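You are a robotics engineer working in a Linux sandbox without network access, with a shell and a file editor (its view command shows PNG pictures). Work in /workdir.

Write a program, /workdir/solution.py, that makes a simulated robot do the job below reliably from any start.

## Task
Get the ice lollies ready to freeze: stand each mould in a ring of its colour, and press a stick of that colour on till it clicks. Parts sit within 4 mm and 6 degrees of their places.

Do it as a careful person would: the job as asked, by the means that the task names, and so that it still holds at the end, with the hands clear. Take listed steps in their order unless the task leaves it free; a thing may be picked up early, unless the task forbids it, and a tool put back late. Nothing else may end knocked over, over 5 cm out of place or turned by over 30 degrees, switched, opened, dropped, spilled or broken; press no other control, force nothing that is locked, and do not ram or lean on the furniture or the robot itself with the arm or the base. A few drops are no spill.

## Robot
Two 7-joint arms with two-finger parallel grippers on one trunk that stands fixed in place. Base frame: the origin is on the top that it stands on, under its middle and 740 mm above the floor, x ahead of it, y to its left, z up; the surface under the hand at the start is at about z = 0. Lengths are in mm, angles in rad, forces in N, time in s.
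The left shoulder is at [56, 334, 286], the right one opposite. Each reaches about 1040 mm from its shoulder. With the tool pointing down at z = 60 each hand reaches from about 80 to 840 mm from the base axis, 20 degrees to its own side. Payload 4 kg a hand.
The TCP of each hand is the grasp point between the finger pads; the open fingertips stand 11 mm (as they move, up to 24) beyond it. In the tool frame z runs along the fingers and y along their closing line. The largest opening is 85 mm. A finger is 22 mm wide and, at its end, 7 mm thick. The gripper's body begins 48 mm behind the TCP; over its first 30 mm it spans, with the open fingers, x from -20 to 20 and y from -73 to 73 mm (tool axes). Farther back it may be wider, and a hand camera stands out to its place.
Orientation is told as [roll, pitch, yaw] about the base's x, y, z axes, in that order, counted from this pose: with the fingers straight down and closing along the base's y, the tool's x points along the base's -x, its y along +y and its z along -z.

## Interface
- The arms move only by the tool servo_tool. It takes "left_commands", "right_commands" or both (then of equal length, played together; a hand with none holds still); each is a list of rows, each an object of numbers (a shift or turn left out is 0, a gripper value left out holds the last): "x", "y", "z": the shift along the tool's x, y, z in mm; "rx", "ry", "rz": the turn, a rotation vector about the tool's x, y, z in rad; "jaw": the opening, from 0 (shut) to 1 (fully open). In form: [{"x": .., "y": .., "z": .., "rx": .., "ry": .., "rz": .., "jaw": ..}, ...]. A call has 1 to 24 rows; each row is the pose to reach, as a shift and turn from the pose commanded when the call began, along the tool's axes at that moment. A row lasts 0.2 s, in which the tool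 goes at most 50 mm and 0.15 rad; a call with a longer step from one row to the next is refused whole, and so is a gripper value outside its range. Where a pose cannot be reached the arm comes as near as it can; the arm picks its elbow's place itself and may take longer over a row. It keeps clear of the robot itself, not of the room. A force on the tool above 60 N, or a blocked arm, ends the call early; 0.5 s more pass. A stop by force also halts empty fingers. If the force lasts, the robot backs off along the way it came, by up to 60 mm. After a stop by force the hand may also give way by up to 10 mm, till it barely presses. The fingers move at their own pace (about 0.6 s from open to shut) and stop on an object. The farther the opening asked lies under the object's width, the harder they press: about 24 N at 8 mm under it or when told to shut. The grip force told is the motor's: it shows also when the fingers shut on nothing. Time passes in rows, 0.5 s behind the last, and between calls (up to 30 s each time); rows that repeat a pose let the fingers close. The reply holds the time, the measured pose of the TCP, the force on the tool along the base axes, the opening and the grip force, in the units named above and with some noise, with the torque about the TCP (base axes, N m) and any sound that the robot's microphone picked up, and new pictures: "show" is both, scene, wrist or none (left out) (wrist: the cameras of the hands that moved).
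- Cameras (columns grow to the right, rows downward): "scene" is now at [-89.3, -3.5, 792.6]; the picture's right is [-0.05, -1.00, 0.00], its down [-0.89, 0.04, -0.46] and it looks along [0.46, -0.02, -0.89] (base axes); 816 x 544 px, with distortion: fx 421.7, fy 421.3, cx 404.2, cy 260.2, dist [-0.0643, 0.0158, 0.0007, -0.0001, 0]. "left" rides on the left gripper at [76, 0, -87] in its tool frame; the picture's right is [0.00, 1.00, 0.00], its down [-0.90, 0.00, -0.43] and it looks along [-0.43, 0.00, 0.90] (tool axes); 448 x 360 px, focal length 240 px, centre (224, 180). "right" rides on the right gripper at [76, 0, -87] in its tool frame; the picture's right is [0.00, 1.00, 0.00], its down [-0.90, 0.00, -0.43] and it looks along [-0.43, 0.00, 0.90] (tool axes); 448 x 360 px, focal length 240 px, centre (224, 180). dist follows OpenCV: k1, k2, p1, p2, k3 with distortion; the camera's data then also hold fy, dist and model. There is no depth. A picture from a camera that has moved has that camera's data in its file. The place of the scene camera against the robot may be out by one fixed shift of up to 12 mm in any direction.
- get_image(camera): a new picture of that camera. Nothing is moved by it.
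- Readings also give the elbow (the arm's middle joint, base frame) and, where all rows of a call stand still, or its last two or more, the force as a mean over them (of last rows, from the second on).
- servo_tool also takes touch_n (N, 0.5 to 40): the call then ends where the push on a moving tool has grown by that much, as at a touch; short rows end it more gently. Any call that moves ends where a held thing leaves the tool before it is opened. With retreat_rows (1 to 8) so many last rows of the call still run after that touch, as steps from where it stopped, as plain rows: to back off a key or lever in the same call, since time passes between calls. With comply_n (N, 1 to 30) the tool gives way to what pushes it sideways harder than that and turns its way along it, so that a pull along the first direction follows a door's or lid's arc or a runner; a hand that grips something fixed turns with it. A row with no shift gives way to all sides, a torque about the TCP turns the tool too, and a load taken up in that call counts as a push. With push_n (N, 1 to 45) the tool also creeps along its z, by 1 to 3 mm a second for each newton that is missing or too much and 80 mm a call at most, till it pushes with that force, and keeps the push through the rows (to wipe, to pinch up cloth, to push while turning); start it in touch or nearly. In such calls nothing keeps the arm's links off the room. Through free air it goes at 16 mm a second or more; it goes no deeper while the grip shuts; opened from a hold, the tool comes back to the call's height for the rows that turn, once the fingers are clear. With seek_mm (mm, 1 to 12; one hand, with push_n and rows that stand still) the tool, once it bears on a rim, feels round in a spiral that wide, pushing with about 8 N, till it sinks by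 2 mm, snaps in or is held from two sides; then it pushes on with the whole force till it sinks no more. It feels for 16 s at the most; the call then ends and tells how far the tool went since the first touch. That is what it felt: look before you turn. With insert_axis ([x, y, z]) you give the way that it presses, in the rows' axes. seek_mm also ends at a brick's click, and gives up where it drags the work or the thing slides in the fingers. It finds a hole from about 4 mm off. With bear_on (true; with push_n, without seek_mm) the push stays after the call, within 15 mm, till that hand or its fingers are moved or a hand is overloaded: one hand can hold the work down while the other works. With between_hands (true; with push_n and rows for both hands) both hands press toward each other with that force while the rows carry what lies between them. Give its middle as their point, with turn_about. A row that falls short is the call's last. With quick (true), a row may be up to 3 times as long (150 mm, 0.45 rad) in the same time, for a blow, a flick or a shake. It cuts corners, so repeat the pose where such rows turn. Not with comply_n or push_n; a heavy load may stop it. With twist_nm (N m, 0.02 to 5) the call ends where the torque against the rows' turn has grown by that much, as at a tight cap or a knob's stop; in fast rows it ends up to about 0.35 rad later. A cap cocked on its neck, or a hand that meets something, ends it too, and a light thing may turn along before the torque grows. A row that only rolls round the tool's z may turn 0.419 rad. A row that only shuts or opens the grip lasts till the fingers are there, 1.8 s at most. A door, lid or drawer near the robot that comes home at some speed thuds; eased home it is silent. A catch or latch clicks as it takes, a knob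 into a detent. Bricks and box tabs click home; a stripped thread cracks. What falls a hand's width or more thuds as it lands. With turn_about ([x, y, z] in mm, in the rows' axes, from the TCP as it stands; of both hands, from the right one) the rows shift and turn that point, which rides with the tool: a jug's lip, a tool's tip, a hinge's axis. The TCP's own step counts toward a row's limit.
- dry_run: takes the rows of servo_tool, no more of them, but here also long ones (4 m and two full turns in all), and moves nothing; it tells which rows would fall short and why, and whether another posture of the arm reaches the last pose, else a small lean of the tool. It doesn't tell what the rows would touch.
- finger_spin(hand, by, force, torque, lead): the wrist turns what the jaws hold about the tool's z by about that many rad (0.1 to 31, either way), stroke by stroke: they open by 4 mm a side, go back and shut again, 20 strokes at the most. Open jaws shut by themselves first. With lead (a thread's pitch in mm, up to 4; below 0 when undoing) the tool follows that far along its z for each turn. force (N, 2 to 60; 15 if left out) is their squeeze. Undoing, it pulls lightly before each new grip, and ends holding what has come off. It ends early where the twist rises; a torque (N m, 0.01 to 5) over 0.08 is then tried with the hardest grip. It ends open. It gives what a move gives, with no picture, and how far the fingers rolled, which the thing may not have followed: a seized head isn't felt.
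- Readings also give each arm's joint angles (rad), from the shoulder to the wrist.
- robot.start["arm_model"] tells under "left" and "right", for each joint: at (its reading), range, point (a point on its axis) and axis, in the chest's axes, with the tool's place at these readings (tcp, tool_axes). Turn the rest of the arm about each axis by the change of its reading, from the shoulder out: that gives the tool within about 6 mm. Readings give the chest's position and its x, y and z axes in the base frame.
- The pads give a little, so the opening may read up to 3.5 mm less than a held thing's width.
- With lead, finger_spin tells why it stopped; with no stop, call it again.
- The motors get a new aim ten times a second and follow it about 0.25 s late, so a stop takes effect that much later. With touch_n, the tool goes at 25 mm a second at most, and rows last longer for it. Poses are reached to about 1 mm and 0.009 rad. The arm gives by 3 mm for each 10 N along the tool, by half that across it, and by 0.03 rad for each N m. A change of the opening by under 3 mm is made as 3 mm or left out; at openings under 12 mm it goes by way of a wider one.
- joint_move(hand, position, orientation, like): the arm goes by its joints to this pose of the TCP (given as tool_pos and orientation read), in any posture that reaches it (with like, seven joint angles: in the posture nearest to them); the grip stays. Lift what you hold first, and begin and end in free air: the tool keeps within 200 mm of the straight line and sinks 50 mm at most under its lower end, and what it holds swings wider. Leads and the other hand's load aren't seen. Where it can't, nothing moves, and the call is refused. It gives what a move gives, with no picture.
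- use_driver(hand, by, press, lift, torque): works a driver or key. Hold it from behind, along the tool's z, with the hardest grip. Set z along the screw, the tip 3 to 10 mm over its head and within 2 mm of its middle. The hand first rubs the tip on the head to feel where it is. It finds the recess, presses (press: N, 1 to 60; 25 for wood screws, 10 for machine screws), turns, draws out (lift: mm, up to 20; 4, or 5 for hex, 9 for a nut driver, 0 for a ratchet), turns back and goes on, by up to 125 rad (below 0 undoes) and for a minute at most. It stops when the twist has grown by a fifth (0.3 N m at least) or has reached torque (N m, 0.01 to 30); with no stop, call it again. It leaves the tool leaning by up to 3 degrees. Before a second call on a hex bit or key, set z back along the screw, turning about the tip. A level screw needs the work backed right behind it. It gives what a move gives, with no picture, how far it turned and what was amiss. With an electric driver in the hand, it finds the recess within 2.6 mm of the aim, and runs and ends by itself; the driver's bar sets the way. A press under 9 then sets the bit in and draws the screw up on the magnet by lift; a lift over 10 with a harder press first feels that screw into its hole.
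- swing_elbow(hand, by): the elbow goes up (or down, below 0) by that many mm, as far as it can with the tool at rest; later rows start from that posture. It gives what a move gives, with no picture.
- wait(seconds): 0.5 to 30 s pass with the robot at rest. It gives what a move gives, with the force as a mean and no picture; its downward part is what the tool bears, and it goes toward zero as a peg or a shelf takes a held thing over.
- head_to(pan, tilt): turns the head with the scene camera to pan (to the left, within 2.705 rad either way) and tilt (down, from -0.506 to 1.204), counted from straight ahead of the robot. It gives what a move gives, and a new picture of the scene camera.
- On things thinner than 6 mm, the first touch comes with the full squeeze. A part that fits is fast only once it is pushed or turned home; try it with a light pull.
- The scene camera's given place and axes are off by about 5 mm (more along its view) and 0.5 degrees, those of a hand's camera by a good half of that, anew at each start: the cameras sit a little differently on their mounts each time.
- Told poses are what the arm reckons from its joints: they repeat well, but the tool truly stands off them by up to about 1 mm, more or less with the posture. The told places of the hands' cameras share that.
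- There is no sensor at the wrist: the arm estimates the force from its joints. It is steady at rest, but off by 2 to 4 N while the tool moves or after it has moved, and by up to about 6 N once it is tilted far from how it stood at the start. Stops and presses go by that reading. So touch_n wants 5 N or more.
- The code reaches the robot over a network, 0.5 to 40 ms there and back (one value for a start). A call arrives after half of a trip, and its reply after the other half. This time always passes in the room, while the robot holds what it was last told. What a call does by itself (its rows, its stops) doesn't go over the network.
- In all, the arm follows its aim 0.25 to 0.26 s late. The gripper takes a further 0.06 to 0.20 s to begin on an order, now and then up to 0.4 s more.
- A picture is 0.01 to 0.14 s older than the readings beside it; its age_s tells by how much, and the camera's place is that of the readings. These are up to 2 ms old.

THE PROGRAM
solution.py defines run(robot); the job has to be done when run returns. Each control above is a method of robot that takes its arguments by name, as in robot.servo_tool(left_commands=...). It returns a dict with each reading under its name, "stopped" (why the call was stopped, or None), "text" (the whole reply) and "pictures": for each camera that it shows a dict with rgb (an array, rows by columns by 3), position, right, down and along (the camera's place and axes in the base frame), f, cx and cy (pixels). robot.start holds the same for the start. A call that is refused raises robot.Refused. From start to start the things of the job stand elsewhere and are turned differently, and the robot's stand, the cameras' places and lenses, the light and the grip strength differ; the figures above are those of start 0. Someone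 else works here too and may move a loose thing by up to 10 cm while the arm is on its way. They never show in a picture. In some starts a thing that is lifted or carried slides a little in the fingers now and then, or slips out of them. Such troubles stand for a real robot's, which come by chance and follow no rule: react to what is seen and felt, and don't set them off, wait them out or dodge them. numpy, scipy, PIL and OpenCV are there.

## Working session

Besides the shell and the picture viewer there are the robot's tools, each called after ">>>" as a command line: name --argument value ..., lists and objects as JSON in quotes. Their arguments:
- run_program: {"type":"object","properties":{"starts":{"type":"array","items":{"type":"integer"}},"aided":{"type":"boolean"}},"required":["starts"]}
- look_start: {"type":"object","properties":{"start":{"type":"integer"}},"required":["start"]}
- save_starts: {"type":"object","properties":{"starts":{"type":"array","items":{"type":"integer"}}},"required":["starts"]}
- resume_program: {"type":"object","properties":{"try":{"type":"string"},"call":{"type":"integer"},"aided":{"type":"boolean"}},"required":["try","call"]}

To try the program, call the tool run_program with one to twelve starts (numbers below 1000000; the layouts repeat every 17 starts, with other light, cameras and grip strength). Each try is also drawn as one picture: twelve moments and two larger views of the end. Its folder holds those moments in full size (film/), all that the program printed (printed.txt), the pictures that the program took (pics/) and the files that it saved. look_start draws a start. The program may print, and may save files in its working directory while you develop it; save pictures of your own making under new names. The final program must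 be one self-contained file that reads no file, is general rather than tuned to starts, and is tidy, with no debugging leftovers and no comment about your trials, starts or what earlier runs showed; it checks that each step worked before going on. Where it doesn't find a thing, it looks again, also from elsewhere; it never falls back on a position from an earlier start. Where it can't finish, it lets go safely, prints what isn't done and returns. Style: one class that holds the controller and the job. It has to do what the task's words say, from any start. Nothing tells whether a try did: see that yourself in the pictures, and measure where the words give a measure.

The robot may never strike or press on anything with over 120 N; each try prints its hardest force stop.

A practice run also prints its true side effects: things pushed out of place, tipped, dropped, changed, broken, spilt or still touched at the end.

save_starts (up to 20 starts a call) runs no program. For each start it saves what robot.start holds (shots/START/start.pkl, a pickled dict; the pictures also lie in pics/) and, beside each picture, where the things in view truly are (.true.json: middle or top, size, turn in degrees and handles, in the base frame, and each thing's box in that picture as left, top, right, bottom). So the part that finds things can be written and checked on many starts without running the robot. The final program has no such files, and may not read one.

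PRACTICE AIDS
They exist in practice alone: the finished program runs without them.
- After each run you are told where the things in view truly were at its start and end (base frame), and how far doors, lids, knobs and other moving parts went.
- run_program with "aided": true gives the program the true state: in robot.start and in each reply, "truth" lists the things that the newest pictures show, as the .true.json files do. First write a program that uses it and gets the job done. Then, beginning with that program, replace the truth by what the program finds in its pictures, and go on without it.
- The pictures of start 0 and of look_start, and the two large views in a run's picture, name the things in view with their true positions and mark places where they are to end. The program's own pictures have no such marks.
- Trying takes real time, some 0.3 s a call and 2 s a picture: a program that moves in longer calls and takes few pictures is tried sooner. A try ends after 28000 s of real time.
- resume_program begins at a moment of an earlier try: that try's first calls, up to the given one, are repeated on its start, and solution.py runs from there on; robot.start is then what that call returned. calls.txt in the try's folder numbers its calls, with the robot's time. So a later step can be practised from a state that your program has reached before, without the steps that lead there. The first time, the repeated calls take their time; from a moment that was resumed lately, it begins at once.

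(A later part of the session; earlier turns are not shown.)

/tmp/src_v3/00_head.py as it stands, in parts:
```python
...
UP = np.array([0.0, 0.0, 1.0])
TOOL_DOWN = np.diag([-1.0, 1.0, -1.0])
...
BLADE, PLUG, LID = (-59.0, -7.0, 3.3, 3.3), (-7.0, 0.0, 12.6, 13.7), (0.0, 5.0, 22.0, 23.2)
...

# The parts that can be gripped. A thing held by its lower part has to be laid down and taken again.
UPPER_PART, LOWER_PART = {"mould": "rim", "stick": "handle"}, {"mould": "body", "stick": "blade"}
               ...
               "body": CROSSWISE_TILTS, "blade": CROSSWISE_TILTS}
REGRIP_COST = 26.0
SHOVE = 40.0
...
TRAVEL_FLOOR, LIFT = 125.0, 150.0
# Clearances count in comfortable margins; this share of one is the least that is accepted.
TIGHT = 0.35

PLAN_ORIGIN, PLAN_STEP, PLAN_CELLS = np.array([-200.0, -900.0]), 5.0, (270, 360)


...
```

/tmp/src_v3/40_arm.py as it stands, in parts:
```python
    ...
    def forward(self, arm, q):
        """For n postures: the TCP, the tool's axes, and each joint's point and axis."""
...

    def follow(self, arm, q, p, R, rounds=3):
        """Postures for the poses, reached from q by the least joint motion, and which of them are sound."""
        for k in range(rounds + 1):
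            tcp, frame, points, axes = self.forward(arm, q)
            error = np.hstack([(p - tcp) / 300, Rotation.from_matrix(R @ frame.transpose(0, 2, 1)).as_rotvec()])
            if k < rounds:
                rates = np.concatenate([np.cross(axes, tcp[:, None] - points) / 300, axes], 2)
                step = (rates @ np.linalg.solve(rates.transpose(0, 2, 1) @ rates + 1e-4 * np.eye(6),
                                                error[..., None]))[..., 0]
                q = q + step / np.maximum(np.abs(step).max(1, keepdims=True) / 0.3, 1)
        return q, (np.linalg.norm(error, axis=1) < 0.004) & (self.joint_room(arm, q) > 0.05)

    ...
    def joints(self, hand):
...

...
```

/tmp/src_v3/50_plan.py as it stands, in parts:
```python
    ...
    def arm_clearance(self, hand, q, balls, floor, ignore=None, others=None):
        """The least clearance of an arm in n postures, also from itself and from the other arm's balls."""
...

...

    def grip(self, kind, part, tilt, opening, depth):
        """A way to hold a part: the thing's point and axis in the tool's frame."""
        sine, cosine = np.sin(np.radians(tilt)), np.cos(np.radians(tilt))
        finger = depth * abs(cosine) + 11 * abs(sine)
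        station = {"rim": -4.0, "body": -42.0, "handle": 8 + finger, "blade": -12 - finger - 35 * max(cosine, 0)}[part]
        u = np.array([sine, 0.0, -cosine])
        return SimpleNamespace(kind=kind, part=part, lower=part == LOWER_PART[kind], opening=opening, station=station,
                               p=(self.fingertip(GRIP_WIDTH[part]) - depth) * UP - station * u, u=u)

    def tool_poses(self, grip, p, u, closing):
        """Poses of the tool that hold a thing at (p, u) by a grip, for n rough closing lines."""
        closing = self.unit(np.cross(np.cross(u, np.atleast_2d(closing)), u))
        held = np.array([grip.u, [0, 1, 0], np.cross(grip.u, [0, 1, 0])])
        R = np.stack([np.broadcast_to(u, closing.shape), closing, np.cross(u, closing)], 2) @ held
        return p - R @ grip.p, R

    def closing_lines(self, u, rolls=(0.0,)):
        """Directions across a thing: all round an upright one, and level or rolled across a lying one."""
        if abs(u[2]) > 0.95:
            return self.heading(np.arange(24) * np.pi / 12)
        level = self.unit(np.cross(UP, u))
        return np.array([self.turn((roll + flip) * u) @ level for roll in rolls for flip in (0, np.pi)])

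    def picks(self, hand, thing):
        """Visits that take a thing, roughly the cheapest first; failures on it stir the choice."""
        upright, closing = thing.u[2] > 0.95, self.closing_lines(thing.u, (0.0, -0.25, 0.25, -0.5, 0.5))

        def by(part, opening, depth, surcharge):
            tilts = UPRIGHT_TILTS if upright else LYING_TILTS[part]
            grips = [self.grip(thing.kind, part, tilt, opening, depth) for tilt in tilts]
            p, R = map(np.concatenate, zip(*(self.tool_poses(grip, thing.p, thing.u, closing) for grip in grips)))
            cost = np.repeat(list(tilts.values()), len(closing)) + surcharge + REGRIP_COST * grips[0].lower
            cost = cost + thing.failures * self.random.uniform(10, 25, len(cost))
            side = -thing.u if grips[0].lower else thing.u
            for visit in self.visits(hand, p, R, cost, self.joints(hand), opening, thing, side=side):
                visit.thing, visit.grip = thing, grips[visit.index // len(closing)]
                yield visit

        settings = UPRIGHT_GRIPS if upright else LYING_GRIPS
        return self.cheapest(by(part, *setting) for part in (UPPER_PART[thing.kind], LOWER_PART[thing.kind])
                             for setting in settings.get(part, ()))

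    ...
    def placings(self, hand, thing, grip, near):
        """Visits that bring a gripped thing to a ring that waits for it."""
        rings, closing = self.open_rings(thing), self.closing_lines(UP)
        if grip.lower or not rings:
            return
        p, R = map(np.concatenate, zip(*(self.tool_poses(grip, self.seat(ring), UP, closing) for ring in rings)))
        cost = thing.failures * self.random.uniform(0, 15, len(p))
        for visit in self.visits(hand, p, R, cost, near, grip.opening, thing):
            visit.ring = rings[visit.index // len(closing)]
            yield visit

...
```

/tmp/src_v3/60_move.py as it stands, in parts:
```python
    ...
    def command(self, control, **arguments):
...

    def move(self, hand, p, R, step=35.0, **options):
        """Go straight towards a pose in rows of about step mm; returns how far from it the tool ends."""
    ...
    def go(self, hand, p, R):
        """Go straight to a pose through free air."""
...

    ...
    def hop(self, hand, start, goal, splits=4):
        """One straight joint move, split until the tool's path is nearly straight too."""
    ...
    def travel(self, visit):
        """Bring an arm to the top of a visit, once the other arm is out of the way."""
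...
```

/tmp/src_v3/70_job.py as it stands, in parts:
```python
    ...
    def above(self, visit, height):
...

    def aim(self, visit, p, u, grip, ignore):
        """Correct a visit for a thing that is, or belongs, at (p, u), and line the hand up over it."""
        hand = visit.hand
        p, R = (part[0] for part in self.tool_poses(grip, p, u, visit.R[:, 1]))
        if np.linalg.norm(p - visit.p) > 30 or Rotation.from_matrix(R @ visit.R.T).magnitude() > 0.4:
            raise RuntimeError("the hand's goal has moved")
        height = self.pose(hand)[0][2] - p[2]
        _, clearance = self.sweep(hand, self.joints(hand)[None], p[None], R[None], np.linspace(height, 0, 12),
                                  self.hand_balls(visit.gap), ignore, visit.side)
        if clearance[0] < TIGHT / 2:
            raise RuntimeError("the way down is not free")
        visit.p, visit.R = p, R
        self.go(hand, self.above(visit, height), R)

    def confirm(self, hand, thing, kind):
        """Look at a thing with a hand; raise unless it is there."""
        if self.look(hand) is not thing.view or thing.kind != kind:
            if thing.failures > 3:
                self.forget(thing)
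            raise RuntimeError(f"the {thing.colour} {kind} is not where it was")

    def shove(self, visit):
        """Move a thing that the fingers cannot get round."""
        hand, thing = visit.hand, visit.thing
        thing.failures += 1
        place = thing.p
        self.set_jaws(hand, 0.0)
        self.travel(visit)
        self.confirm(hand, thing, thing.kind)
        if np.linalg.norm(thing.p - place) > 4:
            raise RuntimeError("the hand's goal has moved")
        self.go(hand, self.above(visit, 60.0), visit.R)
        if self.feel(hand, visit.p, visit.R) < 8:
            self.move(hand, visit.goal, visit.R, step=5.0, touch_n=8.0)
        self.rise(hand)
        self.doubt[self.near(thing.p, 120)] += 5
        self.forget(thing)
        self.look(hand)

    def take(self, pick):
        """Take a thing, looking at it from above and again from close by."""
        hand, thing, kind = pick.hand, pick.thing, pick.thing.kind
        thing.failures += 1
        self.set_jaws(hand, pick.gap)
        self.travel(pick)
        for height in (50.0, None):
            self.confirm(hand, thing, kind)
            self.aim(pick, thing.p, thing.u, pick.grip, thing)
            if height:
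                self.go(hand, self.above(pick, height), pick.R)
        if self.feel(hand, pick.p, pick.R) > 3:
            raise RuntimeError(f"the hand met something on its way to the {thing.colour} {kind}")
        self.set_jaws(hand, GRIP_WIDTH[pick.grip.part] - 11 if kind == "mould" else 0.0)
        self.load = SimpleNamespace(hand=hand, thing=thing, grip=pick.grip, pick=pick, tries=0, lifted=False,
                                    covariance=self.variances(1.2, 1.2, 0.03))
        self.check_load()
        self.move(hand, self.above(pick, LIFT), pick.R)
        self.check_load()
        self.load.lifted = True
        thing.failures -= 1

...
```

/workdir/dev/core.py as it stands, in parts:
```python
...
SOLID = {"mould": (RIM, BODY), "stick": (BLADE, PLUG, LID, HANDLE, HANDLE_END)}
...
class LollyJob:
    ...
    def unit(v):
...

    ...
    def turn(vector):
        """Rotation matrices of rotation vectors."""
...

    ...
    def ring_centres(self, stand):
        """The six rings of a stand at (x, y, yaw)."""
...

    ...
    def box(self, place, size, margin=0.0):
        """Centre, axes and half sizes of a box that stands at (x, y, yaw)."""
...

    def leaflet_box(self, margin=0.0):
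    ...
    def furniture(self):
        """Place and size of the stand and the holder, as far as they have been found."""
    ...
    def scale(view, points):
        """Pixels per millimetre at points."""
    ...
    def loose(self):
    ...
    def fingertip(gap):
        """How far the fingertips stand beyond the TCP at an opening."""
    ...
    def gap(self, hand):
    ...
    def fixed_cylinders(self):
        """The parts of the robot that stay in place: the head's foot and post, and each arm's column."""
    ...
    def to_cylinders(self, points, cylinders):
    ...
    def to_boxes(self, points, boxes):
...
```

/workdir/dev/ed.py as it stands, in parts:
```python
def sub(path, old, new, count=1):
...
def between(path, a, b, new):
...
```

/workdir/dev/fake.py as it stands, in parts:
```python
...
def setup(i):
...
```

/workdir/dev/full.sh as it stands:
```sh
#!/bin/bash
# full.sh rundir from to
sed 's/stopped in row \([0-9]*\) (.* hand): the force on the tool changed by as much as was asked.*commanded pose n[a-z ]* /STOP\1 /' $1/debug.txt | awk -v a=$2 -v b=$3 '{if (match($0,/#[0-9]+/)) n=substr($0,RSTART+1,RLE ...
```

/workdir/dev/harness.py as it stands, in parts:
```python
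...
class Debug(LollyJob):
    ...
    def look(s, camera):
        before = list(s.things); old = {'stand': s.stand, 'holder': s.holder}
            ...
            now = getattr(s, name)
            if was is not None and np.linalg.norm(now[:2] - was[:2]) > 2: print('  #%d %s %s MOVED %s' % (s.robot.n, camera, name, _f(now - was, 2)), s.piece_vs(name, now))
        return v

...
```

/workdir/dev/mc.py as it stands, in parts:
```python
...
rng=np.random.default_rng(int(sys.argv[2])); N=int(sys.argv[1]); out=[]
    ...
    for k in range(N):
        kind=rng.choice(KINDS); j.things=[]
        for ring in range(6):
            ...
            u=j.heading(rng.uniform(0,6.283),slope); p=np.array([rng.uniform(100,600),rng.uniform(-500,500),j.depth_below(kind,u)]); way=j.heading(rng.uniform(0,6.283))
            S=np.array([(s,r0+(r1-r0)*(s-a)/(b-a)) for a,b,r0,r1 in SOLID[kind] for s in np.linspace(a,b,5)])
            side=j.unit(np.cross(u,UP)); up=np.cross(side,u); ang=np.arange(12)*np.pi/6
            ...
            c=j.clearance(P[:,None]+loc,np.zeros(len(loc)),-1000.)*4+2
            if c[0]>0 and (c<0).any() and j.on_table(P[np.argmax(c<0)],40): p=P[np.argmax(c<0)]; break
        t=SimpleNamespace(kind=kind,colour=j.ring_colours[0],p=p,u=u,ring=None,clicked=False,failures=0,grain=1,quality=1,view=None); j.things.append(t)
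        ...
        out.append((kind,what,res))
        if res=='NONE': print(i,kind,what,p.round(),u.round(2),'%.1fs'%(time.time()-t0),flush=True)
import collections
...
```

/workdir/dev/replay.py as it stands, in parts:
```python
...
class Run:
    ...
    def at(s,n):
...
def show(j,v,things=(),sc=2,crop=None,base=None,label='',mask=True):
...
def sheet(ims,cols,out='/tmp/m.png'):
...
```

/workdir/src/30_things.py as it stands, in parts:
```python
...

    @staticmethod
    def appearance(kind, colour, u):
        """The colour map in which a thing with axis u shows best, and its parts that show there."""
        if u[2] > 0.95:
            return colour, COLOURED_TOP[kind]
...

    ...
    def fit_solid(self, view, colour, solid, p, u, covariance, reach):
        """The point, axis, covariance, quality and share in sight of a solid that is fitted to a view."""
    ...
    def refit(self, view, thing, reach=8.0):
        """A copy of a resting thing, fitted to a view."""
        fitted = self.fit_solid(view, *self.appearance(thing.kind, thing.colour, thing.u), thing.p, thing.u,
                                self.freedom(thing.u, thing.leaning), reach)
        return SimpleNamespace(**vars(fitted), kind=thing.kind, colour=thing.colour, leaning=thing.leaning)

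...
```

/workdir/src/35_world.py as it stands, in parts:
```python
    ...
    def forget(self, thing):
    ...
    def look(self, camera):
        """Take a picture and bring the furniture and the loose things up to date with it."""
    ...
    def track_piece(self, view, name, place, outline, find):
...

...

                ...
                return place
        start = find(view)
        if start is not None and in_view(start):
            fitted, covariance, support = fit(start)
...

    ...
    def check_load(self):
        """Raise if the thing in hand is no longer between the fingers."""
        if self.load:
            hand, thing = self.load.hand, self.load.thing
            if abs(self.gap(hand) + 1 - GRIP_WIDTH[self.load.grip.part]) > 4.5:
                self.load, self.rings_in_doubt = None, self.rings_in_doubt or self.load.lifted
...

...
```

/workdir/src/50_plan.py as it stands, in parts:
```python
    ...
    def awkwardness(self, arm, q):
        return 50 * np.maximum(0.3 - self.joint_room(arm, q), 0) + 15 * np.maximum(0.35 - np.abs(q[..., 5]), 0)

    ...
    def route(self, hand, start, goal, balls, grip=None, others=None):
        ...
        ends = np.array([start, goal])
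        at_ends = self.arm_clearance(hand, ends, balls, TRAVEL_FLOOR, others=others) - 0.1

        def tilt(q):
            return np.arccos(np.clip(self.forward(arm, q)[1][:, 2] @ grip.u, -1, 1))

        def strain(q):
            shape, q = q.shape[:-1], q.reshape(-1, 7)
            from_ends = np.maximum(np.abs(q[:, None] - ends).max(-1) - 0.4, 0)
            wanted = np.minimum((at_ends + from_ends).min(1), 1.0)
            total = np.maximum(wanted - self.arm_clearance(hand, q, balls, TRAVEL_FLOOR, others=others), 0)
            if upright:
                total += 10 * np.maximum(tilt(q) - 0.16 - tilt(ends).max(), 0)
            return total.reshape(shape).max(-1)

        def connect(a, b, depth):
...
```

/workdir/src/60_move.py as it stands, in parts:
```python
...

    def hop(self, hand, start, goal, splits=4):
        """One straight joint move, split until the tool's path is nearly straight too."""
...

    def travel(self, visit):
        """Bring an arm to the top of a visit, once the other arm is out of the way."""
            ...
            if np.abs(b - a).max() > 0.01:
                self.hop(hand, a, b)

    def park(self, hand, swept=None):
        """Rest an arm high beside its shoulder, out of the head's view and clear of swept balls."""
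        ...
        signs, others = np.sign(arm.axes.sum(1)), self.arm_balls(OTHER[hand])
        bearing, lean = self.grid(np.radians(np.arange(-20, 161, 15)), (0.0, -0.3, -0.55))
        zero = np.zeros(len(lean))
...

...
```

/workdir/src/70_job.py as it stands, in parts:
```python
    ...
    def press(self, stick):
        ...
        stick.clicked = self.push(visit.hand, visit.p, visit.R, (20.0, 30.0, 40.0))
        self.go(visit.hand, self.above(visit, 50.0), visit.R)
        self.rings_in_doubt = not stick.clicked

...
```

View /tmp/m.png

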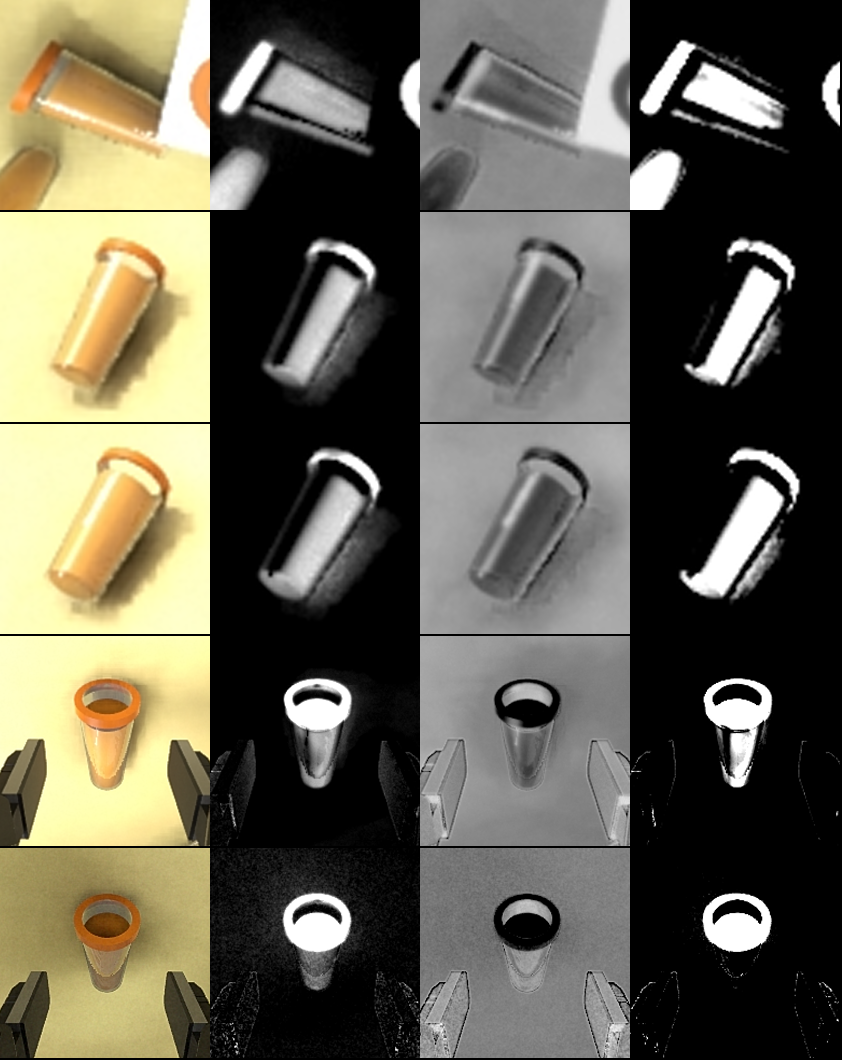

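```bash
cd /workdir && cat > /tmp/e.py <<'EOF'
import sys; sys.path.insert(0,'/workdir/dev')
from ed import *
sub('src/30_things.py','''    def appearance(kind, colour, u):
        """The colour map in which a thing with axis u shows best, and its parts that show there."""
        if u[2] > 0.95:''','''    def appearance(kind, colour, u, head_on=False):
        """The colour map in which a thing with axis u shows best, and its parts that show there."""
        if u[2] > 0.95 or (head_on and kind == "mould"):''')
sub('src/30_things.py','''        fitted = self.fit_solid(view, *self.appearance(thing.kind, thing.colour, thing.u), thing.p, thing.u,
''','''        head_on = self.unit(view.eye - thing.p) @ thing.u > 0.6 and self.scale(view, thing.p) > 0.9
        fitted = self.fit_solid(view, *self.appearance(thing.kind, thing.colour, thing.u, head_on), thing.p, thing.u,
''')
# singularities
between('src/40_arm.py','''    def follow(self''','''    @staticmethod
    def joint_room''','''    def rates(self, arm, q):
        """For n postures: the TCP, the tool's axes, and how each joint shifts (per REACH_UNIT) and turns the tool."""
        tcp, frame, points, axes = self.forward(arm, q)
        return tcp, frame, np.concatenate([np.cross(axes, tcp[:, None] - points) / REACH_UNIT, axes], 2)

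    def agility(self, arm, q):
        """How far postures are from singular ones, in which the tool cannot move some way."""
        rates = self.rates(arm, q.reshape(-1, 7))[2]
        return np.sqrt(np.abs(np.linalg.eigvalsh(rates.transpose(0, 2, 1) @ rates)[:, 0])).reshape(q.shape[:-1])

    def follow(self, arm, q, p, R, rounds=3):
        """Postures for the poses, reached from q by the least joint motion, and which of them are sound."""
        for k in range(rounds + 1):
            tcp, frame, rates = self.rates(arm, q)
            error = np.hstack([(p - tcp) / REACH_UNIT, Rotation.from_matrix(R @ frame.transpose(0, 2, 1)).as_rotvec()])
            if k < rounds:
                step = (rates @ np.linalg.solve(rates.transpose(0, 2, 1) @ rates + 1e-4 * np.eye(6),
                                                error[..., None]))[..., 0]
                q = q + step / np.maximum(np.abs(step).max(1, keepdims=True) / 0.3, 1)
        return q, (np.linalg.norm(error, axis=1) < 0.004) & (self.joint_room(arm, q) > 0.05)

''')
sub('src/00_head.py','''TIGHT = 0.35
''','''TIGHT = 0.35
# A shift by REACH_UNIT counts like a turn by one rad. In these units, routes keep an agility of AGILE.
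REACH_UNIT, AGILE = 300.0, 0.1
''')
sub('src/50_plan.py','''        return 50 * np.maximum(0.3 - self.joint_room(arm, q), 0) + 15 * np.maximum(0.35 - np.abs(q[..., 5]), 0)''',
'''        return 50 * np.maximum(0.3 - self.joint_room(arm, q), 0) + 150 * np.maximum(1.6 * AGILE - self.agility(arm, q), 0)''')
sub('src/50_plan.py','''        at_ends = self.arm_clearance(hand, ends, balls, TRAVEL_FLOOR, others=others) - 0.1

        def tilt(q):
            return np.arccos(np.clip(self.forward(arm, q)[1][:, 2] @ grip.u, -1, 1))

        def strain(q):
            shape, q = q.shape[:-1], q.reshape(-1, 7)
            from_ends = np.maximum(np.abs(q[:, None] - ends).max(-1) - 0.4, 0)
            wanted = np.minimum((at_ends + from_ends).min(1), 1.0)
            total = np.maximum(wanted - self.arm_clearance(hand, q, balls, TRAVEL_FLOOR, others=others), 0)
            if upright:
                total += 10 * np.maximum(tilt(q) - 0.16 - tilt(ends).max(), 0)
            return total.reshape(shape).max(-1)
''','''
        def ease(q):
            return np.minimum(self.arm_clearance(hand, q, balls, TRAVEL_FLOOR, others=others), self.agility(arm, q) / AGILE)

        def tilt_and_height(q):
            p, R = self.forward(arm, q)[:2]
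            return np.column_stack([np.arccos(np.clip(R[:, 2] @ grip.u, -1, 1)) if upright else 0 * p[:, 2], p[:, 2]])

        at_ends, limits = ease(ends) - 0.1, tilt_and_height(ends).max(0) + [0.16, 200.0]

        def strain(q):
            shape, q = q.shape[:-1], q.reshape(-1, 7)
            from_ends = np.maximum(np.abs(q[:, None] - ends).max(-1) - 0.4, 0)
            total = np.maximum(np.minimum((at_ends + from_ends).min(1), 1.0) - ease(q), 0)
            total += np.maximum(tilt_and_height(q) - limits, 0) @ [10.0, 0.005]
            return total.reshape(shape).max(-1)
''')
between('src/60_move.py','''    def hop(self''','''    def travel(self''','''    def hop(self, hand, goal, splits=4):
        """One straight joint move, split until the tool's path is nearly straight too."""
        start = self.joints(hand)
        p, R, points, _ = self.forward(self.arms[hand], np.linspace(start, goal, 9))
        bulge = np.linalg.norm(p - np.linspace(p[0], p[-1], 9), axis=1).max()
        if not splits or (bulge < 120 and p[:, 2].min() > p[[0, -1], 2].min() - 30):
            try:
                self.command("joint_move", hand=hand, position=p[-1].tolist(), like=goal.tolist(),
                             orientation=Rotation.from_matrix(R[-1] @ TOOL_DOWN).as_euler("xyz").tolist())
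            except RuntimeError:
                if splits < 2:
                    raise
            else:
                self.check_load()
                astray = np.linalg.norm(self.forward(self.arms[hand], self.joints(hand)[None])[2][0] - points[-1], axis=1)
                if self.state["stopped"] or astray.max() > 80 or np.abs(self.joints(hand) - goal).max() > 1.2:
                    raise RuntimeError(f"the {hand} arm did not get to its posture")
                return
        self.hop(hand, (start + goal) / 2, splits - 1)
        self.hop(hand, goal, splits - 1)

''')
sub('src/60_move.py','''                self.hop(hand, a, b)

    def park''','''                self.hop(hand, b)

    def park''')
sub('src/60_move.py','''                        self.hop(hand, a, b)''','''                        self.hop(hand, b)''')
sub('src/60_move.py','''(0.0, -0.3, -0.55))''','''(-0.15, -0.35, -0.55))''')
sub('src/70_job.py','''        self.go(visit.hand, self.above(visit, 50.0), visit.R)
        self.rings_in_doubt''','''        self.move(visit.hand, self.above(visit, 50.0), visit.R)
        self.rings_in_doubt''')
sub('src/35_world.py','''        start = find(view)
        if start''','''        start = find(view) if place is None or view.camera == "scene" or name == "stand" else None
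        if start''')
EOF
python3 /tmp/e.py; dev/build.sh; (python3 dev/fake.py 0 1 2 3 4 5 6 7 8 > /tmp/f1.txt 2>&1 &  python3 dev/fake.py 9 10 11 12 13 14 15 16 > /tmp/f2.txt 2>&1; wait); cat /tmp/f1.txt /tmp/f2.txt
```

```text
0 n 12 undone [] [] relaid 2 least 0.93 sim 417 hops 51 worst 32 cpu 21
1 n 12 undone [] [] relaid 1 least 1.05 sim 400 hops 49 worst 29 cpu 19
2 n 12 undone [] [] relaid 2 least 0.98 sim 402 hops 49 worst 34 cpu 16
3 n 12 undone [] [] relaid 1 least 1.69 sim 402 hops 49 worst 33 cpu 16
4 n 12 undone [] [] relaid 1 least 1.57 sim 425 hops 51 worst 34 cpu 17
5 n 12 undone [] [] relaid 1 least 1.11 sim 400 hops 48 worst 32 cpu 14
6 n 12 undone [] [] relaid 1 least 1.15 sim 409 hops 49 worst 29 cpu 19
7 n 11 undone ['one green mould has no stick clicked on'] [] relaid 1 least 1.08 sim 359 hops 43 worst 42 cpu 12
8 n 12 undone [] [] relaid 1 least 0.93 sim 427 hops 59 worst 35 cpu 20
9 n 12 undone [] [] relaid 2 least 0.91 sim 441 hops 58 worst 33 cpu 19
10 n 12 undone [] [] relaid 3 least 0.88 sim 475 hops 62 worst 36 cpu 20
11 n 12 undone [] [] relaid 1 least 1.66 sim 402 hops 51 worst 34 cpu 19
12 n 12 undone [] [] relaid 1 least 1.08 sim 404 hops 53 worst 32 cpu 19
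13 n 12 undone [] [] relaid 2 least 1.54 sim 422 hops 53 worst 37 cpu 16
14 n 12 undone [] [] relaid 2 least 1.20 sim 437 hops 56 worst 39 cpu 17
15 n 12 undone [] [] relaid 0 least 0.85 sim 363 hops 48 worst 22 cpu 14
16 n 12 undone [] [] relaid 0 least 1.18 sim 383 hops 52 worst 18 cpu 15
```

```bash
cd /workdir && dev/full.sh runs/013_start28 305 440 | grep -vE "servo_tool|ring [0-9] reads" | cut -c1-170 | head -70
```

```text
  #306 aim ring 3 cost 11.4 goal[335.2 -28.3 85.0] seat[0.0 0.0 0.0] ERR [1.2 0.7 0.0] 0deg standERR [0.5 1.3] -0.3 held ERR [-0.6 -0.2 0.7] -1deg
  INJECT over [np.float64(34.0), np.float64(27.0), 10, -0.13]
deliver: the orange stick is not in the fingers
== #310 t485 inspect 
  #312 right NEW orange stick p[317 22 22] u[0.26 -0.91 0.32] q0.88 g1.1 f0 ERR [0.8 0.3 0.3] 0deg
== #320 t512 take 
  pick right handle b-30 gap 36 roll 0.00 cl 1.7 cost 22.2 purple stick p[62 -186 23] u[-0.96 -0.30 0.00] q0.93 g1.7 f0 ERR [-0.1 0.1 -0.3] -0deg
  #325 aim purple stick p[62 -186 23] u[-0.95 -0.30 0.00] q0.94 g1.2 f1 ERR [0.5 0.4 -0.3] -0deg holderERR [0.6 0.9] -0.1
  #328 aim purple stick p[63 -186 23] u[-0.95 -0.30 0.00] q0.93 g0.8 f1 ERR [0.9 0.6 -0.3] -0deg holderERR [0.7 1.1] 0.0
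== #332 t535 deliver 
  #335 grip dp[-1.0 -0.0 -0.2] du -0.7deg  before ERR [-0.3 -0.2 -1.2] 0deg
  #335 aim ring 0 cost 8.2 goal[347.8 -97.1 85.0] seat[-0.1 -0.2 -0.0] ERR [-0.2 0.9 -0.0] 0deg standERR [0.2 1.5] -0.3 held ERR [-0.4 0.4 -0.6] 1deg
  #338 grip dp[0.1 0.0 0.1] du -0.2deg  before ERR [-0.4 1.3 -0.9] -1deg
  #338 aim ring 0 cost 8.2 goal[348.0 -97.1 85.0] seat[0.1 -0.4 -0.0] ERR [0.0 0.9 -0.0] 0deg standERR [0.2 1.7] -0.3 held ERR [-0.4 1.3 -1.0] -1deg
== #345 t552 take 
  pick left blade b85 gap 24 roll -0.00 cl 2.4 cost 32.0 green stick p[185 -196 23] u[-0.14 -0.99 -0.00] q0.92 g1.1 f0 ERR [0.4 1.3 -0.4] 0deg
  #350 aim green stick p[185 -197 23] u[-0.14 -0.99 -0.00] q0.94 g1.0 f1 ERR [0.5 0.8 -0.5] 0deg holderERR [0.6 1.0] -0.0
  #353 aim green stick p[185 -197 22] u[-0.14 -0.99 -0.00] q0.93 g0.7 f1 ERR [0.6 0.7 -0.5] 0deg holderERR [0.6 1.0] -0.0
== #357 t573 deliver 
== #364 t585 take 
  pick left handle b60 gap 24 roll -0.00 cl 1.5 cost 32.4 green stick p[454 199 23] u[-0.01 -1.00 -0.00] q0.94 g0.9 f1 ERR [0.9 -0.2 -0.0] 0deg
  #367 aim green stick p[454 199 23] u[-0.01 -1.00 -0.00] q0.93 g0.9 f2 ERR [1.0 -0.1 -0.1] 0deg holderERR [0.6 1.0] -0.0
  #370 aim green stick p[454 199 23] u[-0.00 -1.00 0.00] q0.92 g0.7 f2 ERR [1.0 -0.2 -0.1] -0deg holderERR [0.6 1.0] -0.0
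== #374 t600 deliver 
  #377 aim ring 5 cost 9.0 goal[472.5 -2.3 85.0] seat[0.0 0.0 0.0] ERR [0.5 0.7 0.0] 0deg standERR [0.2 1.4] -0.3 held ERR [0.4 0.1 -0.5] -1deg
  #380 aim ring 5 cost 9.0 goal[472.6 -3.1 85.0] seat[0.0 0.0 0.0] ERR [0.6 -0.1 0.0] 0deg standERR [0.3 0.6] -0.4 held ERR [0.6 0.3 -0.2] -1deg
== #387 t618 take 
  pick right blade b85 gap 24 roll -0.00 cl 2.5 cost 39.7 orange stick p[536 -363 23] u[0.98 -0.18 -0.00] q0.94 g1.1 f1 ERR [0.4 0.5 -0.1] 0deg
  #390 aim orange stick p[536 -362 23] u[0.98 -0.18 -0.00] q0.93 g1.1 f2 ERR [0.3 0.8 -0.1] 0deg holderERR [0.6 0.9] -0.1
  #393 aim orange stick p[535 -362 23] u[0.98 -0.18 -0.00] q0.92 g0.7 f2 ERR [0.1 0.8 -0.1] 0deg holderERR [0.6 0.9] -0.1
== #397 t634 deliver 
== #405 t649 take 
  pick right blade b-85 gap 16 roll 0.00 cl 0.9 cost 44.5 orange stick p[317 21 22] u[0.25 -0.91 0.33] q0.89 g1.1 f0 ERR [1.0 -0.5 -0.0] -0deg
  #408 aim orange stick p[317 21 22] u[0.25 -0.91 0.33] q0.91 g1.1 f1 ERR [0.9 -0.3 -0.1] -0deg holderERR [0.5 0.8] -0.1
take: the orange stick is not where it was
== #412 t659 take 
  pick left handle b-30 gap 36 roll 0.00 cl 1.7 cost 34.0 orange stick p[447 154 23] u[0.71 0.71 -0.01] q0.95 g0.9 f2 ERR [0.3 1.1 0.0] 0deg
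  #415 aim orange stick p[447 154 23] u[0.71 0.71 -0.01] q0.95 g0.9 f3 ERR [0.3 0.5 0.0] 0deg holderERR [0.5 0.8] -0.1
  #418 aim orange stick p[447 153 23] u[0.70 0.71 -0.01] q0.93 g0.8 f3 ERR [0.4 -0.1 -0.0] 0deg holderERR [0.5 0.8] -0.1
== #422 t674 deliver 
  #427 grip dp[-1.1 0.0 1.4] du 0.1deg  before ERR [-0.2 -0.3 -0.2] 0deg
  #427 aim ring 3 cost 10.9 goal[335.2 -29.8 85.0] seat[0.0 0.0 0.0] ERR [1.2 -0.8 0.0] 0deg standERR [0.5 -0.2] -0.3 held ERR [1.5 -0.3 -0.9] 0deg
  #430 grip dp[-0.5 -0.0 0.8] du -0.5deg  before ERR [1.5 -0.4 -0.5] 0deg
  #430 aim ring 3 cost 10.9 goal[335.4 -30.3 85.1] seat[0.0 -0.3 0.1] ERR [1.4 -1.3 0.1] 0deg standERR [0.7 -0.4] -0.3 held ERR [2.3 -0.4 -0.9] 1deg
== #437 t696 search 
== #440 t700 search 
```

```bash
cd /workdir && cat > /tmp/h.py <<'EOF'
import sys; sys.path.insert(0,'dev')
from replay import *
ims=[]
for d,ns in (('013_start28',(312,408,411,439,442,292)),('013_start20',(223,330,334,352,355,247))):
    r=Run(d)
    for n in ns:
        n=min(r.views,key=lambda m:abs(m-n))
        j,v,T=r.at(n); L=[t for t in j.loose() if np.linalg.norm(t.p[:2]-j.stand[:2])<200]
        im=show(j,v,L,sc=1,label='%s#%d'%(d[-2:],n),mask=False) if v.camera!='scene' else show(j,v,L,sc=2.2,crop=(np.append(j.stand[:2],50),82),label='%s#%d'%(d[-2:],n),mask=False)
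        ims.append(im)
sheet(ims,3)
EOF
python3 /tmp/h.py
```

```text
(no output)
```

View /tmp/m.png

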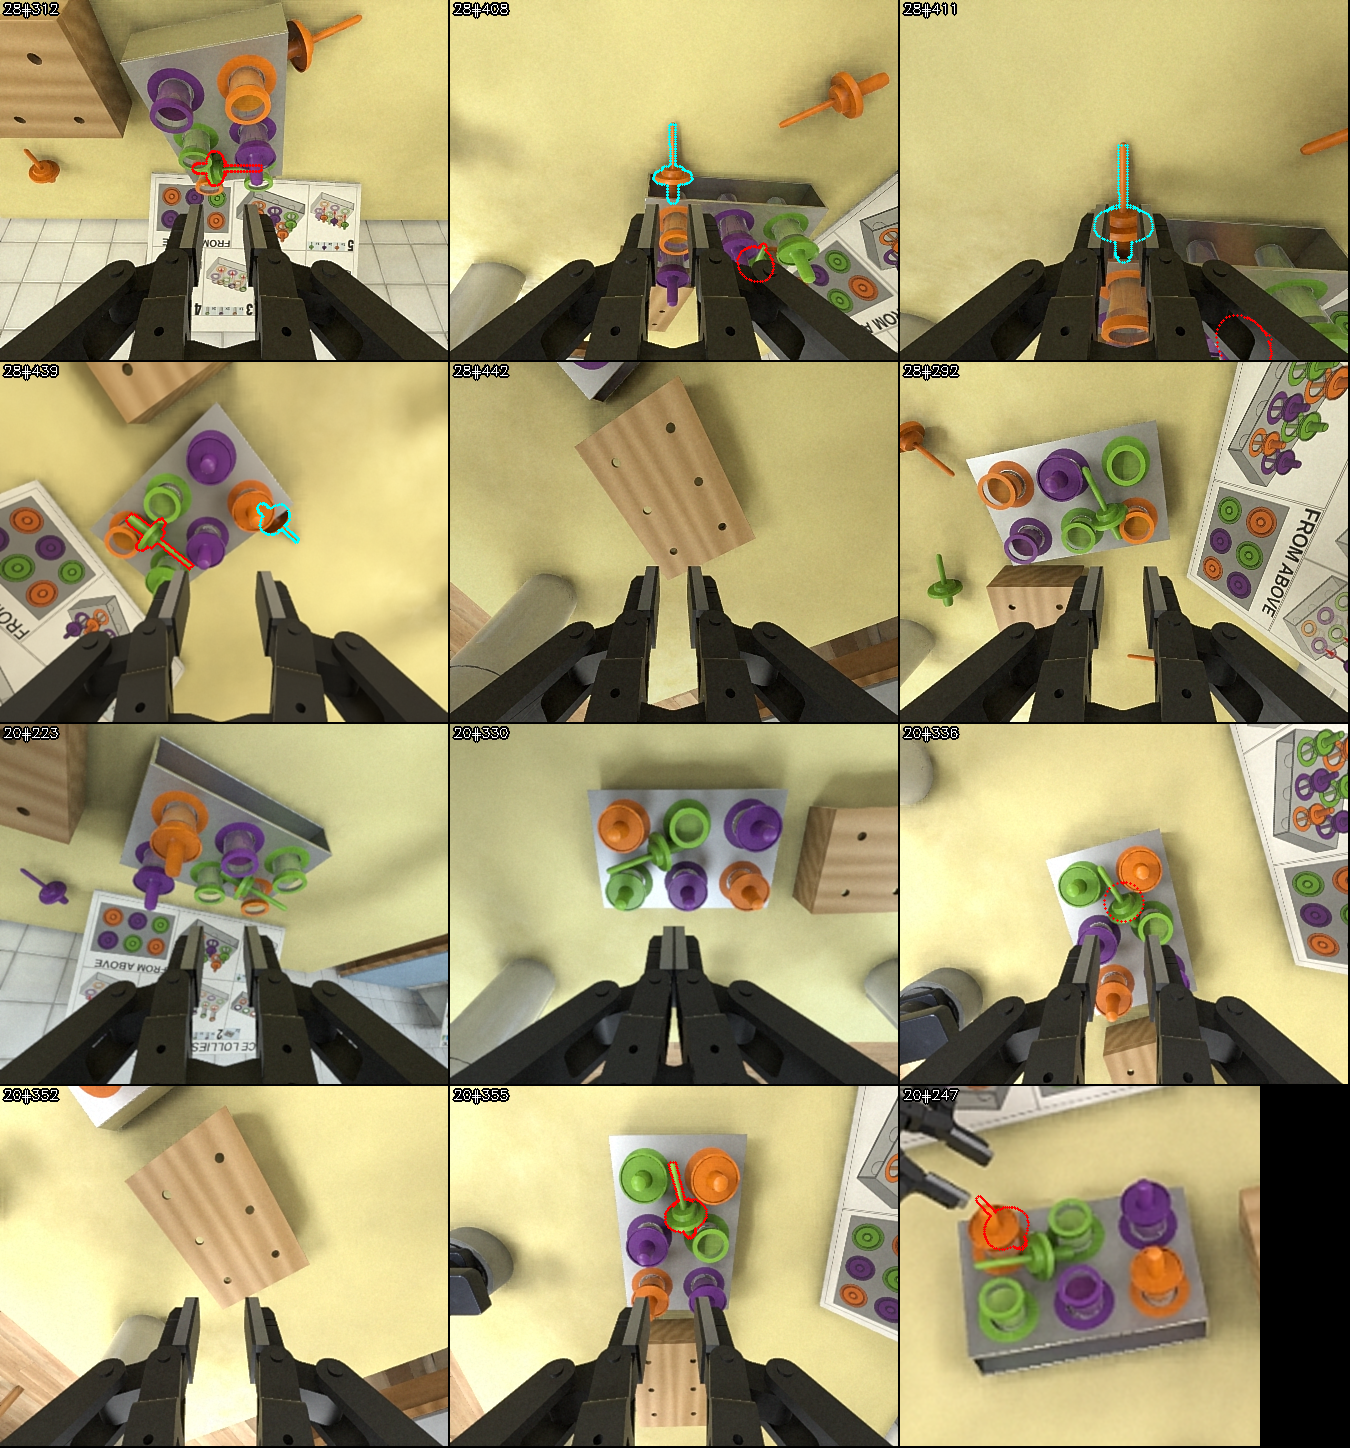

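```bash
cd /workdir && cat > /tmp/e.py <<'EOF'
import sys; sys.path.insert(0,'/workdir/dev')
from ed import *
between('src/00_head.py','''# The parts that can be gripped.''','''REGRIP_COST''','''# The parts that can be gripped. A thing held by any but the first has to be laid down and taken again.
PARTS = {"mould": ("rim", "body"), "stick": ("handle", "blade", "lid")}
GRIP_WIDTH = {"rim": 39.0, "body": 30.0, "handle": 14.0, "blade": 7.0, "lid": 5.0}
# For each part: the opening, how far behind the fingertips the axis or the lid's edge lies, and a cost.
UPRIGHT_GRIPS = {"rim": ((58.0, 20.0, 0), (49.0, 20.0, 8)), "handle": ((36.0, 12.0, 0), (24.0, 8.0, 8))}
LYING_GRIPS = {"rim": ((58.0, 10.0, 0), (49.0, 8.0, 8)), "handle": UPRIGHT_GRIPS["handle"],
               "body": ((50.0, 8.0, 0), (40.0, 6.0, 8)), "blade": ((24.0, 9.0, 0), (16.0, 6.0, 8)),
               "lid": ((20.0, 8.0, 12), (13.0, 5.0, 18))}
# Costs of the angles, in degrees, between the fingers and the axis; below 0 the camera is on the low side.
UPRIGHT_TILTS = {0: 0, -15: 2, 15: 2, -30: 4, 30: 4, -45: 7, 45: 7}
CROSSWISE_TILTS = {-85: 0, 85: 0, -110: 1, 110: 1, -65: 3, 65: 3, -135: 4, 135: 4}
LYING_TILTS = {"rim": {-45: 0, 45: 0, -30: 1, 30: 1, -60: 3, 60: 3, -75: 8, 75: 8, -90: 12, 90: 12},
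               "handle": {-45: 0, -30: 1, -60: 4, 45: 7, 60: 8, -72: 8, 72: 11, -85: 12, 85: 14},
               "body": CROSSWISE_TILTS, "blade": CROSSWISE_TILTS, "lid": {-90: 0, 90: 0}}
''')
between('src/50_plan.py','''    def grip(self''','''    def closing_lines''','''    def grip(self, kind, part, tilt, opening, depth):
        """A way to hold a part: the thing's point and axis in the tool's frame, and a tool axis across it."""
        sine, cosine = np.sin(np.radians(tilt)), np.cos(np.radians(tilt))
        finger = depth * abs(cosine) + 11 * abs(sine)
        station = {"rim": -4.0, "body": -42.0, "handle": 8 + finger, "lid": LID[1] / 2,
                   "blade": -12 - finger - 35 * max(cosine, 0)}[part]
        u, across = np.array([[sine, 0.0, -cosine], [0.0, 1.0, 0.0]])
        if part == "lid":
            u, across, depth = sine * across, u, depth - LID[3]
        return SimpleNamespace(kind=kind, part=part, interim=part != PARTS[kind][0], opening=opening, station=station,
                               p=(self.fingertip(GRIP_WIDTH[part]) - depth) * UP - station * u, u=u, across=across)

    def tool_poses(self, grip, p, u, lines):
        """Poses of the tool that hold a thing at (p, u) by a grip, for n rough lines across the thing."""
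        lines = self.unit(np.cross(np.cross(u, np.atleast_2d(lines)), u))
        held = np.array([grip.u, grip.across, np.cross(grip.u, grip.across)])
        R = np.stack([np.broadcast_to(u, lines.shape), lines, np.cross(u, lines)], 2) @ held
        return p - R @ grip.p, R

''')
s=open('src/50_plan.py').read()
s=s.replace('closing_lines','lines_across').replace('.lower','.interim').replace('UPPER_PART[thing.kind]\n','PARTS[thing.kind][0]\n').replace('(UPPER_PART[thing.kind], LOWER_PART[thing.kind])','PARTS[thing.kind]')
s=s.replace('upright, closing =','upright, lines =').replace('thing.u, closing)','thing.u, lines)').replace('len(closing)','len(lines)').replace('rings, closing =','rings, lines =').replace('UP, closing)','UP, lines)')
open('src/50_plan.py','w').write(s)
sub('src/70_job.py','visit.R[:, 1]))','visit.R @ grip.across))')
between('src/70_job.py','''    def confirm(self''','''    def shove(self''','''    def confirm(self, hand, thing, close=False):
        """Look at a thing with a hand; raise unless it is seen there, or the fingers close by may hide it."""
        kind, view = thing.kind, self.look(hand)
        seen = thing.view is view or (close and any(thing is other for other in self.things))
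        if not seen or thing.kind != kind:
            if thing.failures > 3:
                self.forget(thing)
            raise RuntimeError(f"the {thing.colour} {kind} is not where it was")

''')
sub('src/70_job.py','self.confirm(hand, thing, thing.kind)','self.confirm(hand, thing)')
sub('src/70_job.py','self.confirm(hand, thing, kind)','self.confirm(hand, thing, close=not height)')
sub('src/35_world.py','''            hand, thing = self.load.hand, self.load.thing
            if abs(self.gap(hand) + 1 - GRIP_WIDTH[self.load.grip.part]) > 4.5:''','''            hand, thing, width = self.load.hand, self.load.thing, GRIP_WIDTH[self.load.grip.part]
            if abs(self.gap(hand) + 1 - width) > min(0.6 * width, 4.5):''')
EOF
python3 /tmp/e.py; dev/build.sh; grep -n "lower\b\|UPPER_PART\|LOWER_PART\|closing" src/* dev/harness.py dev/fake.py dev/mc.py; grep -h "gap [0-8]\.[0-9]/[1-9]" runs/01[23]*/debug.txt | sed 's/.*gap \([0-9.]*\)\/.*/\1/' | sort -n | uniq -c
```

```text
src/20_vision.py:283:        """Find the middle of the leaflet's lower edge and the wall behind it; each yaw points away from us."""
src/40_arm.py:55:        upper, lower = elbow[2] - shoulder[2], wrist[2] - elbow[2]
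src/40_arm.py:60:        bend = np.arccos(np.clip((length ** 2 - upper ** 2 - lower ** 2) / (2 * upper * lower), -1, 1))
src/40_arm.py:64:        lift = np.arctan2(lower * np.sin(bend), upper + lower * np.cos(bend))[:, None]
src/50_plan.py:90:        way, closing = UP - np.clip(side[2], -0.7, 0) * side, R[..., 1]
src/50_plan.py:91:        way = way - (closing @ way)[..., None] * closing
src/60_move.py:126:        closing = self.pose(hand)[1][:, 1]
src/60_move.py:127:        return np.arctan2(-closing[0], closing[1])
     25 0.0
      2 6.3
      2 6.4
     19 6.6
     14 6.7
     24 6.8
```

```bash
cd /workdir && python3 - <<'EOF'
s=open('dev/mc.py').read()
s=s.replace("kind=rng.choice(KINDS); j.things=[]","kind=sys.argv[3]; top=len(sys.argv)>4; j.things=[]")
s=s.replace("            S=np.array(","            if top: p=np.append(j.ring_centres(j.stand)[1,:2]/2+j.ring_centres(j.stand)[4,:2]/2+(j.turn(j.stand[2]*UP)@[rng.uniform(-100,100),rng.uniform(-65,65),0])[:2],p[2]+52.5)\n            S=np.array(")
s=s.replace("            if c[0]>0 and","            if top and c[0]>1.5: p[2]-=2.5; break\n            if not top and c[0]>0 and")
s=s.replace("        if res=='NONE': print(","        if res=='NONE': fails.append((i,j.things,what)); print(")
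s=s.replace("out=[]","out=[]; fails=[]")+"pickle.dump(fails,open('/tmp/fails_%s.pkl'%'_'.join(sys.argv[3:]),'wb'))\n"
open('dev/mc.py','w').write(s)
EOF
(timeout 570 python3 dev/mc.py 4 1 stick top > /tmp/f1.txt 2>&1; timeout 300 python3 dev/mc.py 3 1 stick >> /tmp/f1.txt 2>&1) & timeout 570 python3 dev/mc.py 7 2 mould > /tmp/f2.txt 2>&1; wait; cat /tmp/f1.txt /tmp/f2.txt
```

```text
10 stick stand [ 340. -189.   73.] [-0.88  0.1  -0.46] 0.4s
16 stick stand [410. -19.  72.] [0.66 0.68 0.31] 0.5s
stick stand NONE 2
stick stand blade 8
stick stand handle 25
stick stand lid 31
stick stand shove 2
6 stick stand [160. 256.  23.] [ 0.07  0.88 -0.46] 0.4s
stick holder blade 6
stick holder handle 3
stick holder lid 4
stick leaflet blade 4
stick leaflet handle 5
stick leaflet lid 3
stick robot blade 4
stick robot handle 4
stick robot lid 5
stick stand NONE 1
stick stand blade 5
stick stand handle 5
stick stand lid 2
0 mould holder [ 202. -319.   20.] [-0.83  0.55  0.1 ] 0.4s
1 mould robot [118. 381.  20.] [ 0.97 -0.2   0.1 ] 0.4s
1 mould robot [ 128. -326.   20.] [0.12 0.99 0.1 ] 0.5s
5 mould holder [ 410. -351.   20.] [-0.95  0.3   0.1 ] 0.5s
8 mould stand [ 148. -162.   20.] [-0.96 -0.27  0.1 ] 0.5s
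11 mould holder [ 217. -354.   20.] [-0.61 -0.78  0.1 ] 0.5s
13 mould leaflet [232. 297.  20.] [-0.58  0.81  0.1 ] 0.4s
13 mould other [148. 392.  20.] [-0.02 -0.99  0.1 ] 0.4s
14 mould other [ 240. -195.   20.] [0.17 0.98 0.1 ] 0.5s
15 mould holder [ 198. -200.   20.] [-0.91  0.41  0.1 ] 0.5s
mould holder NONE 4
mould holder body 7
mould holder rim 3
mould holder shove 4
mould leaflet NONE 1
mould leaflet body 6
mould leaflet rim 3
mould leaflet shove 1
mould other NONE 2
mould other body 16
mould other rim 23
mould other shove 8
mould robot NONE 2
mould robot body 6
mould robot rim 6
mould robot shove 2
mould stand NONE 1
mould stand body 9
mould stand rim 10
mould stand shove 5
```

```bash
cd /workdir && cat > dev/plan_pic.py <<'EOF'
import sys; sys.path.insert(0,'dev')
from fake import *
from replay import sheet
ims=[]
for f in sys.argv[1:]:
  for i,things,what in pickle.load(open(f,'rb')):
    j=setup(i); j.things=things; t=things[-1]; g=np.arange(130,-130,-1.)
    X,Y=np.meshgrid(g+t.p[0],g+t.p[1],indexing='ij'); im=np.full(X.shape+(3,),255,np.uint8)
    for z,col in ((10,170),(25,170),(45,170)):
        P=np.dstack([X,Y,0*X+z]); im[(j.to_boxes(P,[j.box(*x) for x in j.furniture()]+[j.leaflet_box()])<0)|(j.to_cylinders(P,j.fixed_cylinders())<0)]=col
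    for o in things:
        for z in np.arange(5,125,4.):
            P=np.dstack([X,Y,0*X+z]); im[j.to_cylinders(P,[(o.p,o.u,s) for s in SOLID[o.kind]])<0]=(0,0,130+z) if o is t else (130+z,60,0)
    cv2.putText(im,'%d %s %s'%(i,what,t.p.round()),(3,13),0,.45,(0,0,0),1); ims.append(im)
sheet(ims[:20],5)
EOF
python3 dev/plan_pic.py /tmp/fails_mould.pkl /tmp/fails_stick.pkl /tmp/fails_stick_top.pkl
```

```text
(no output)
```

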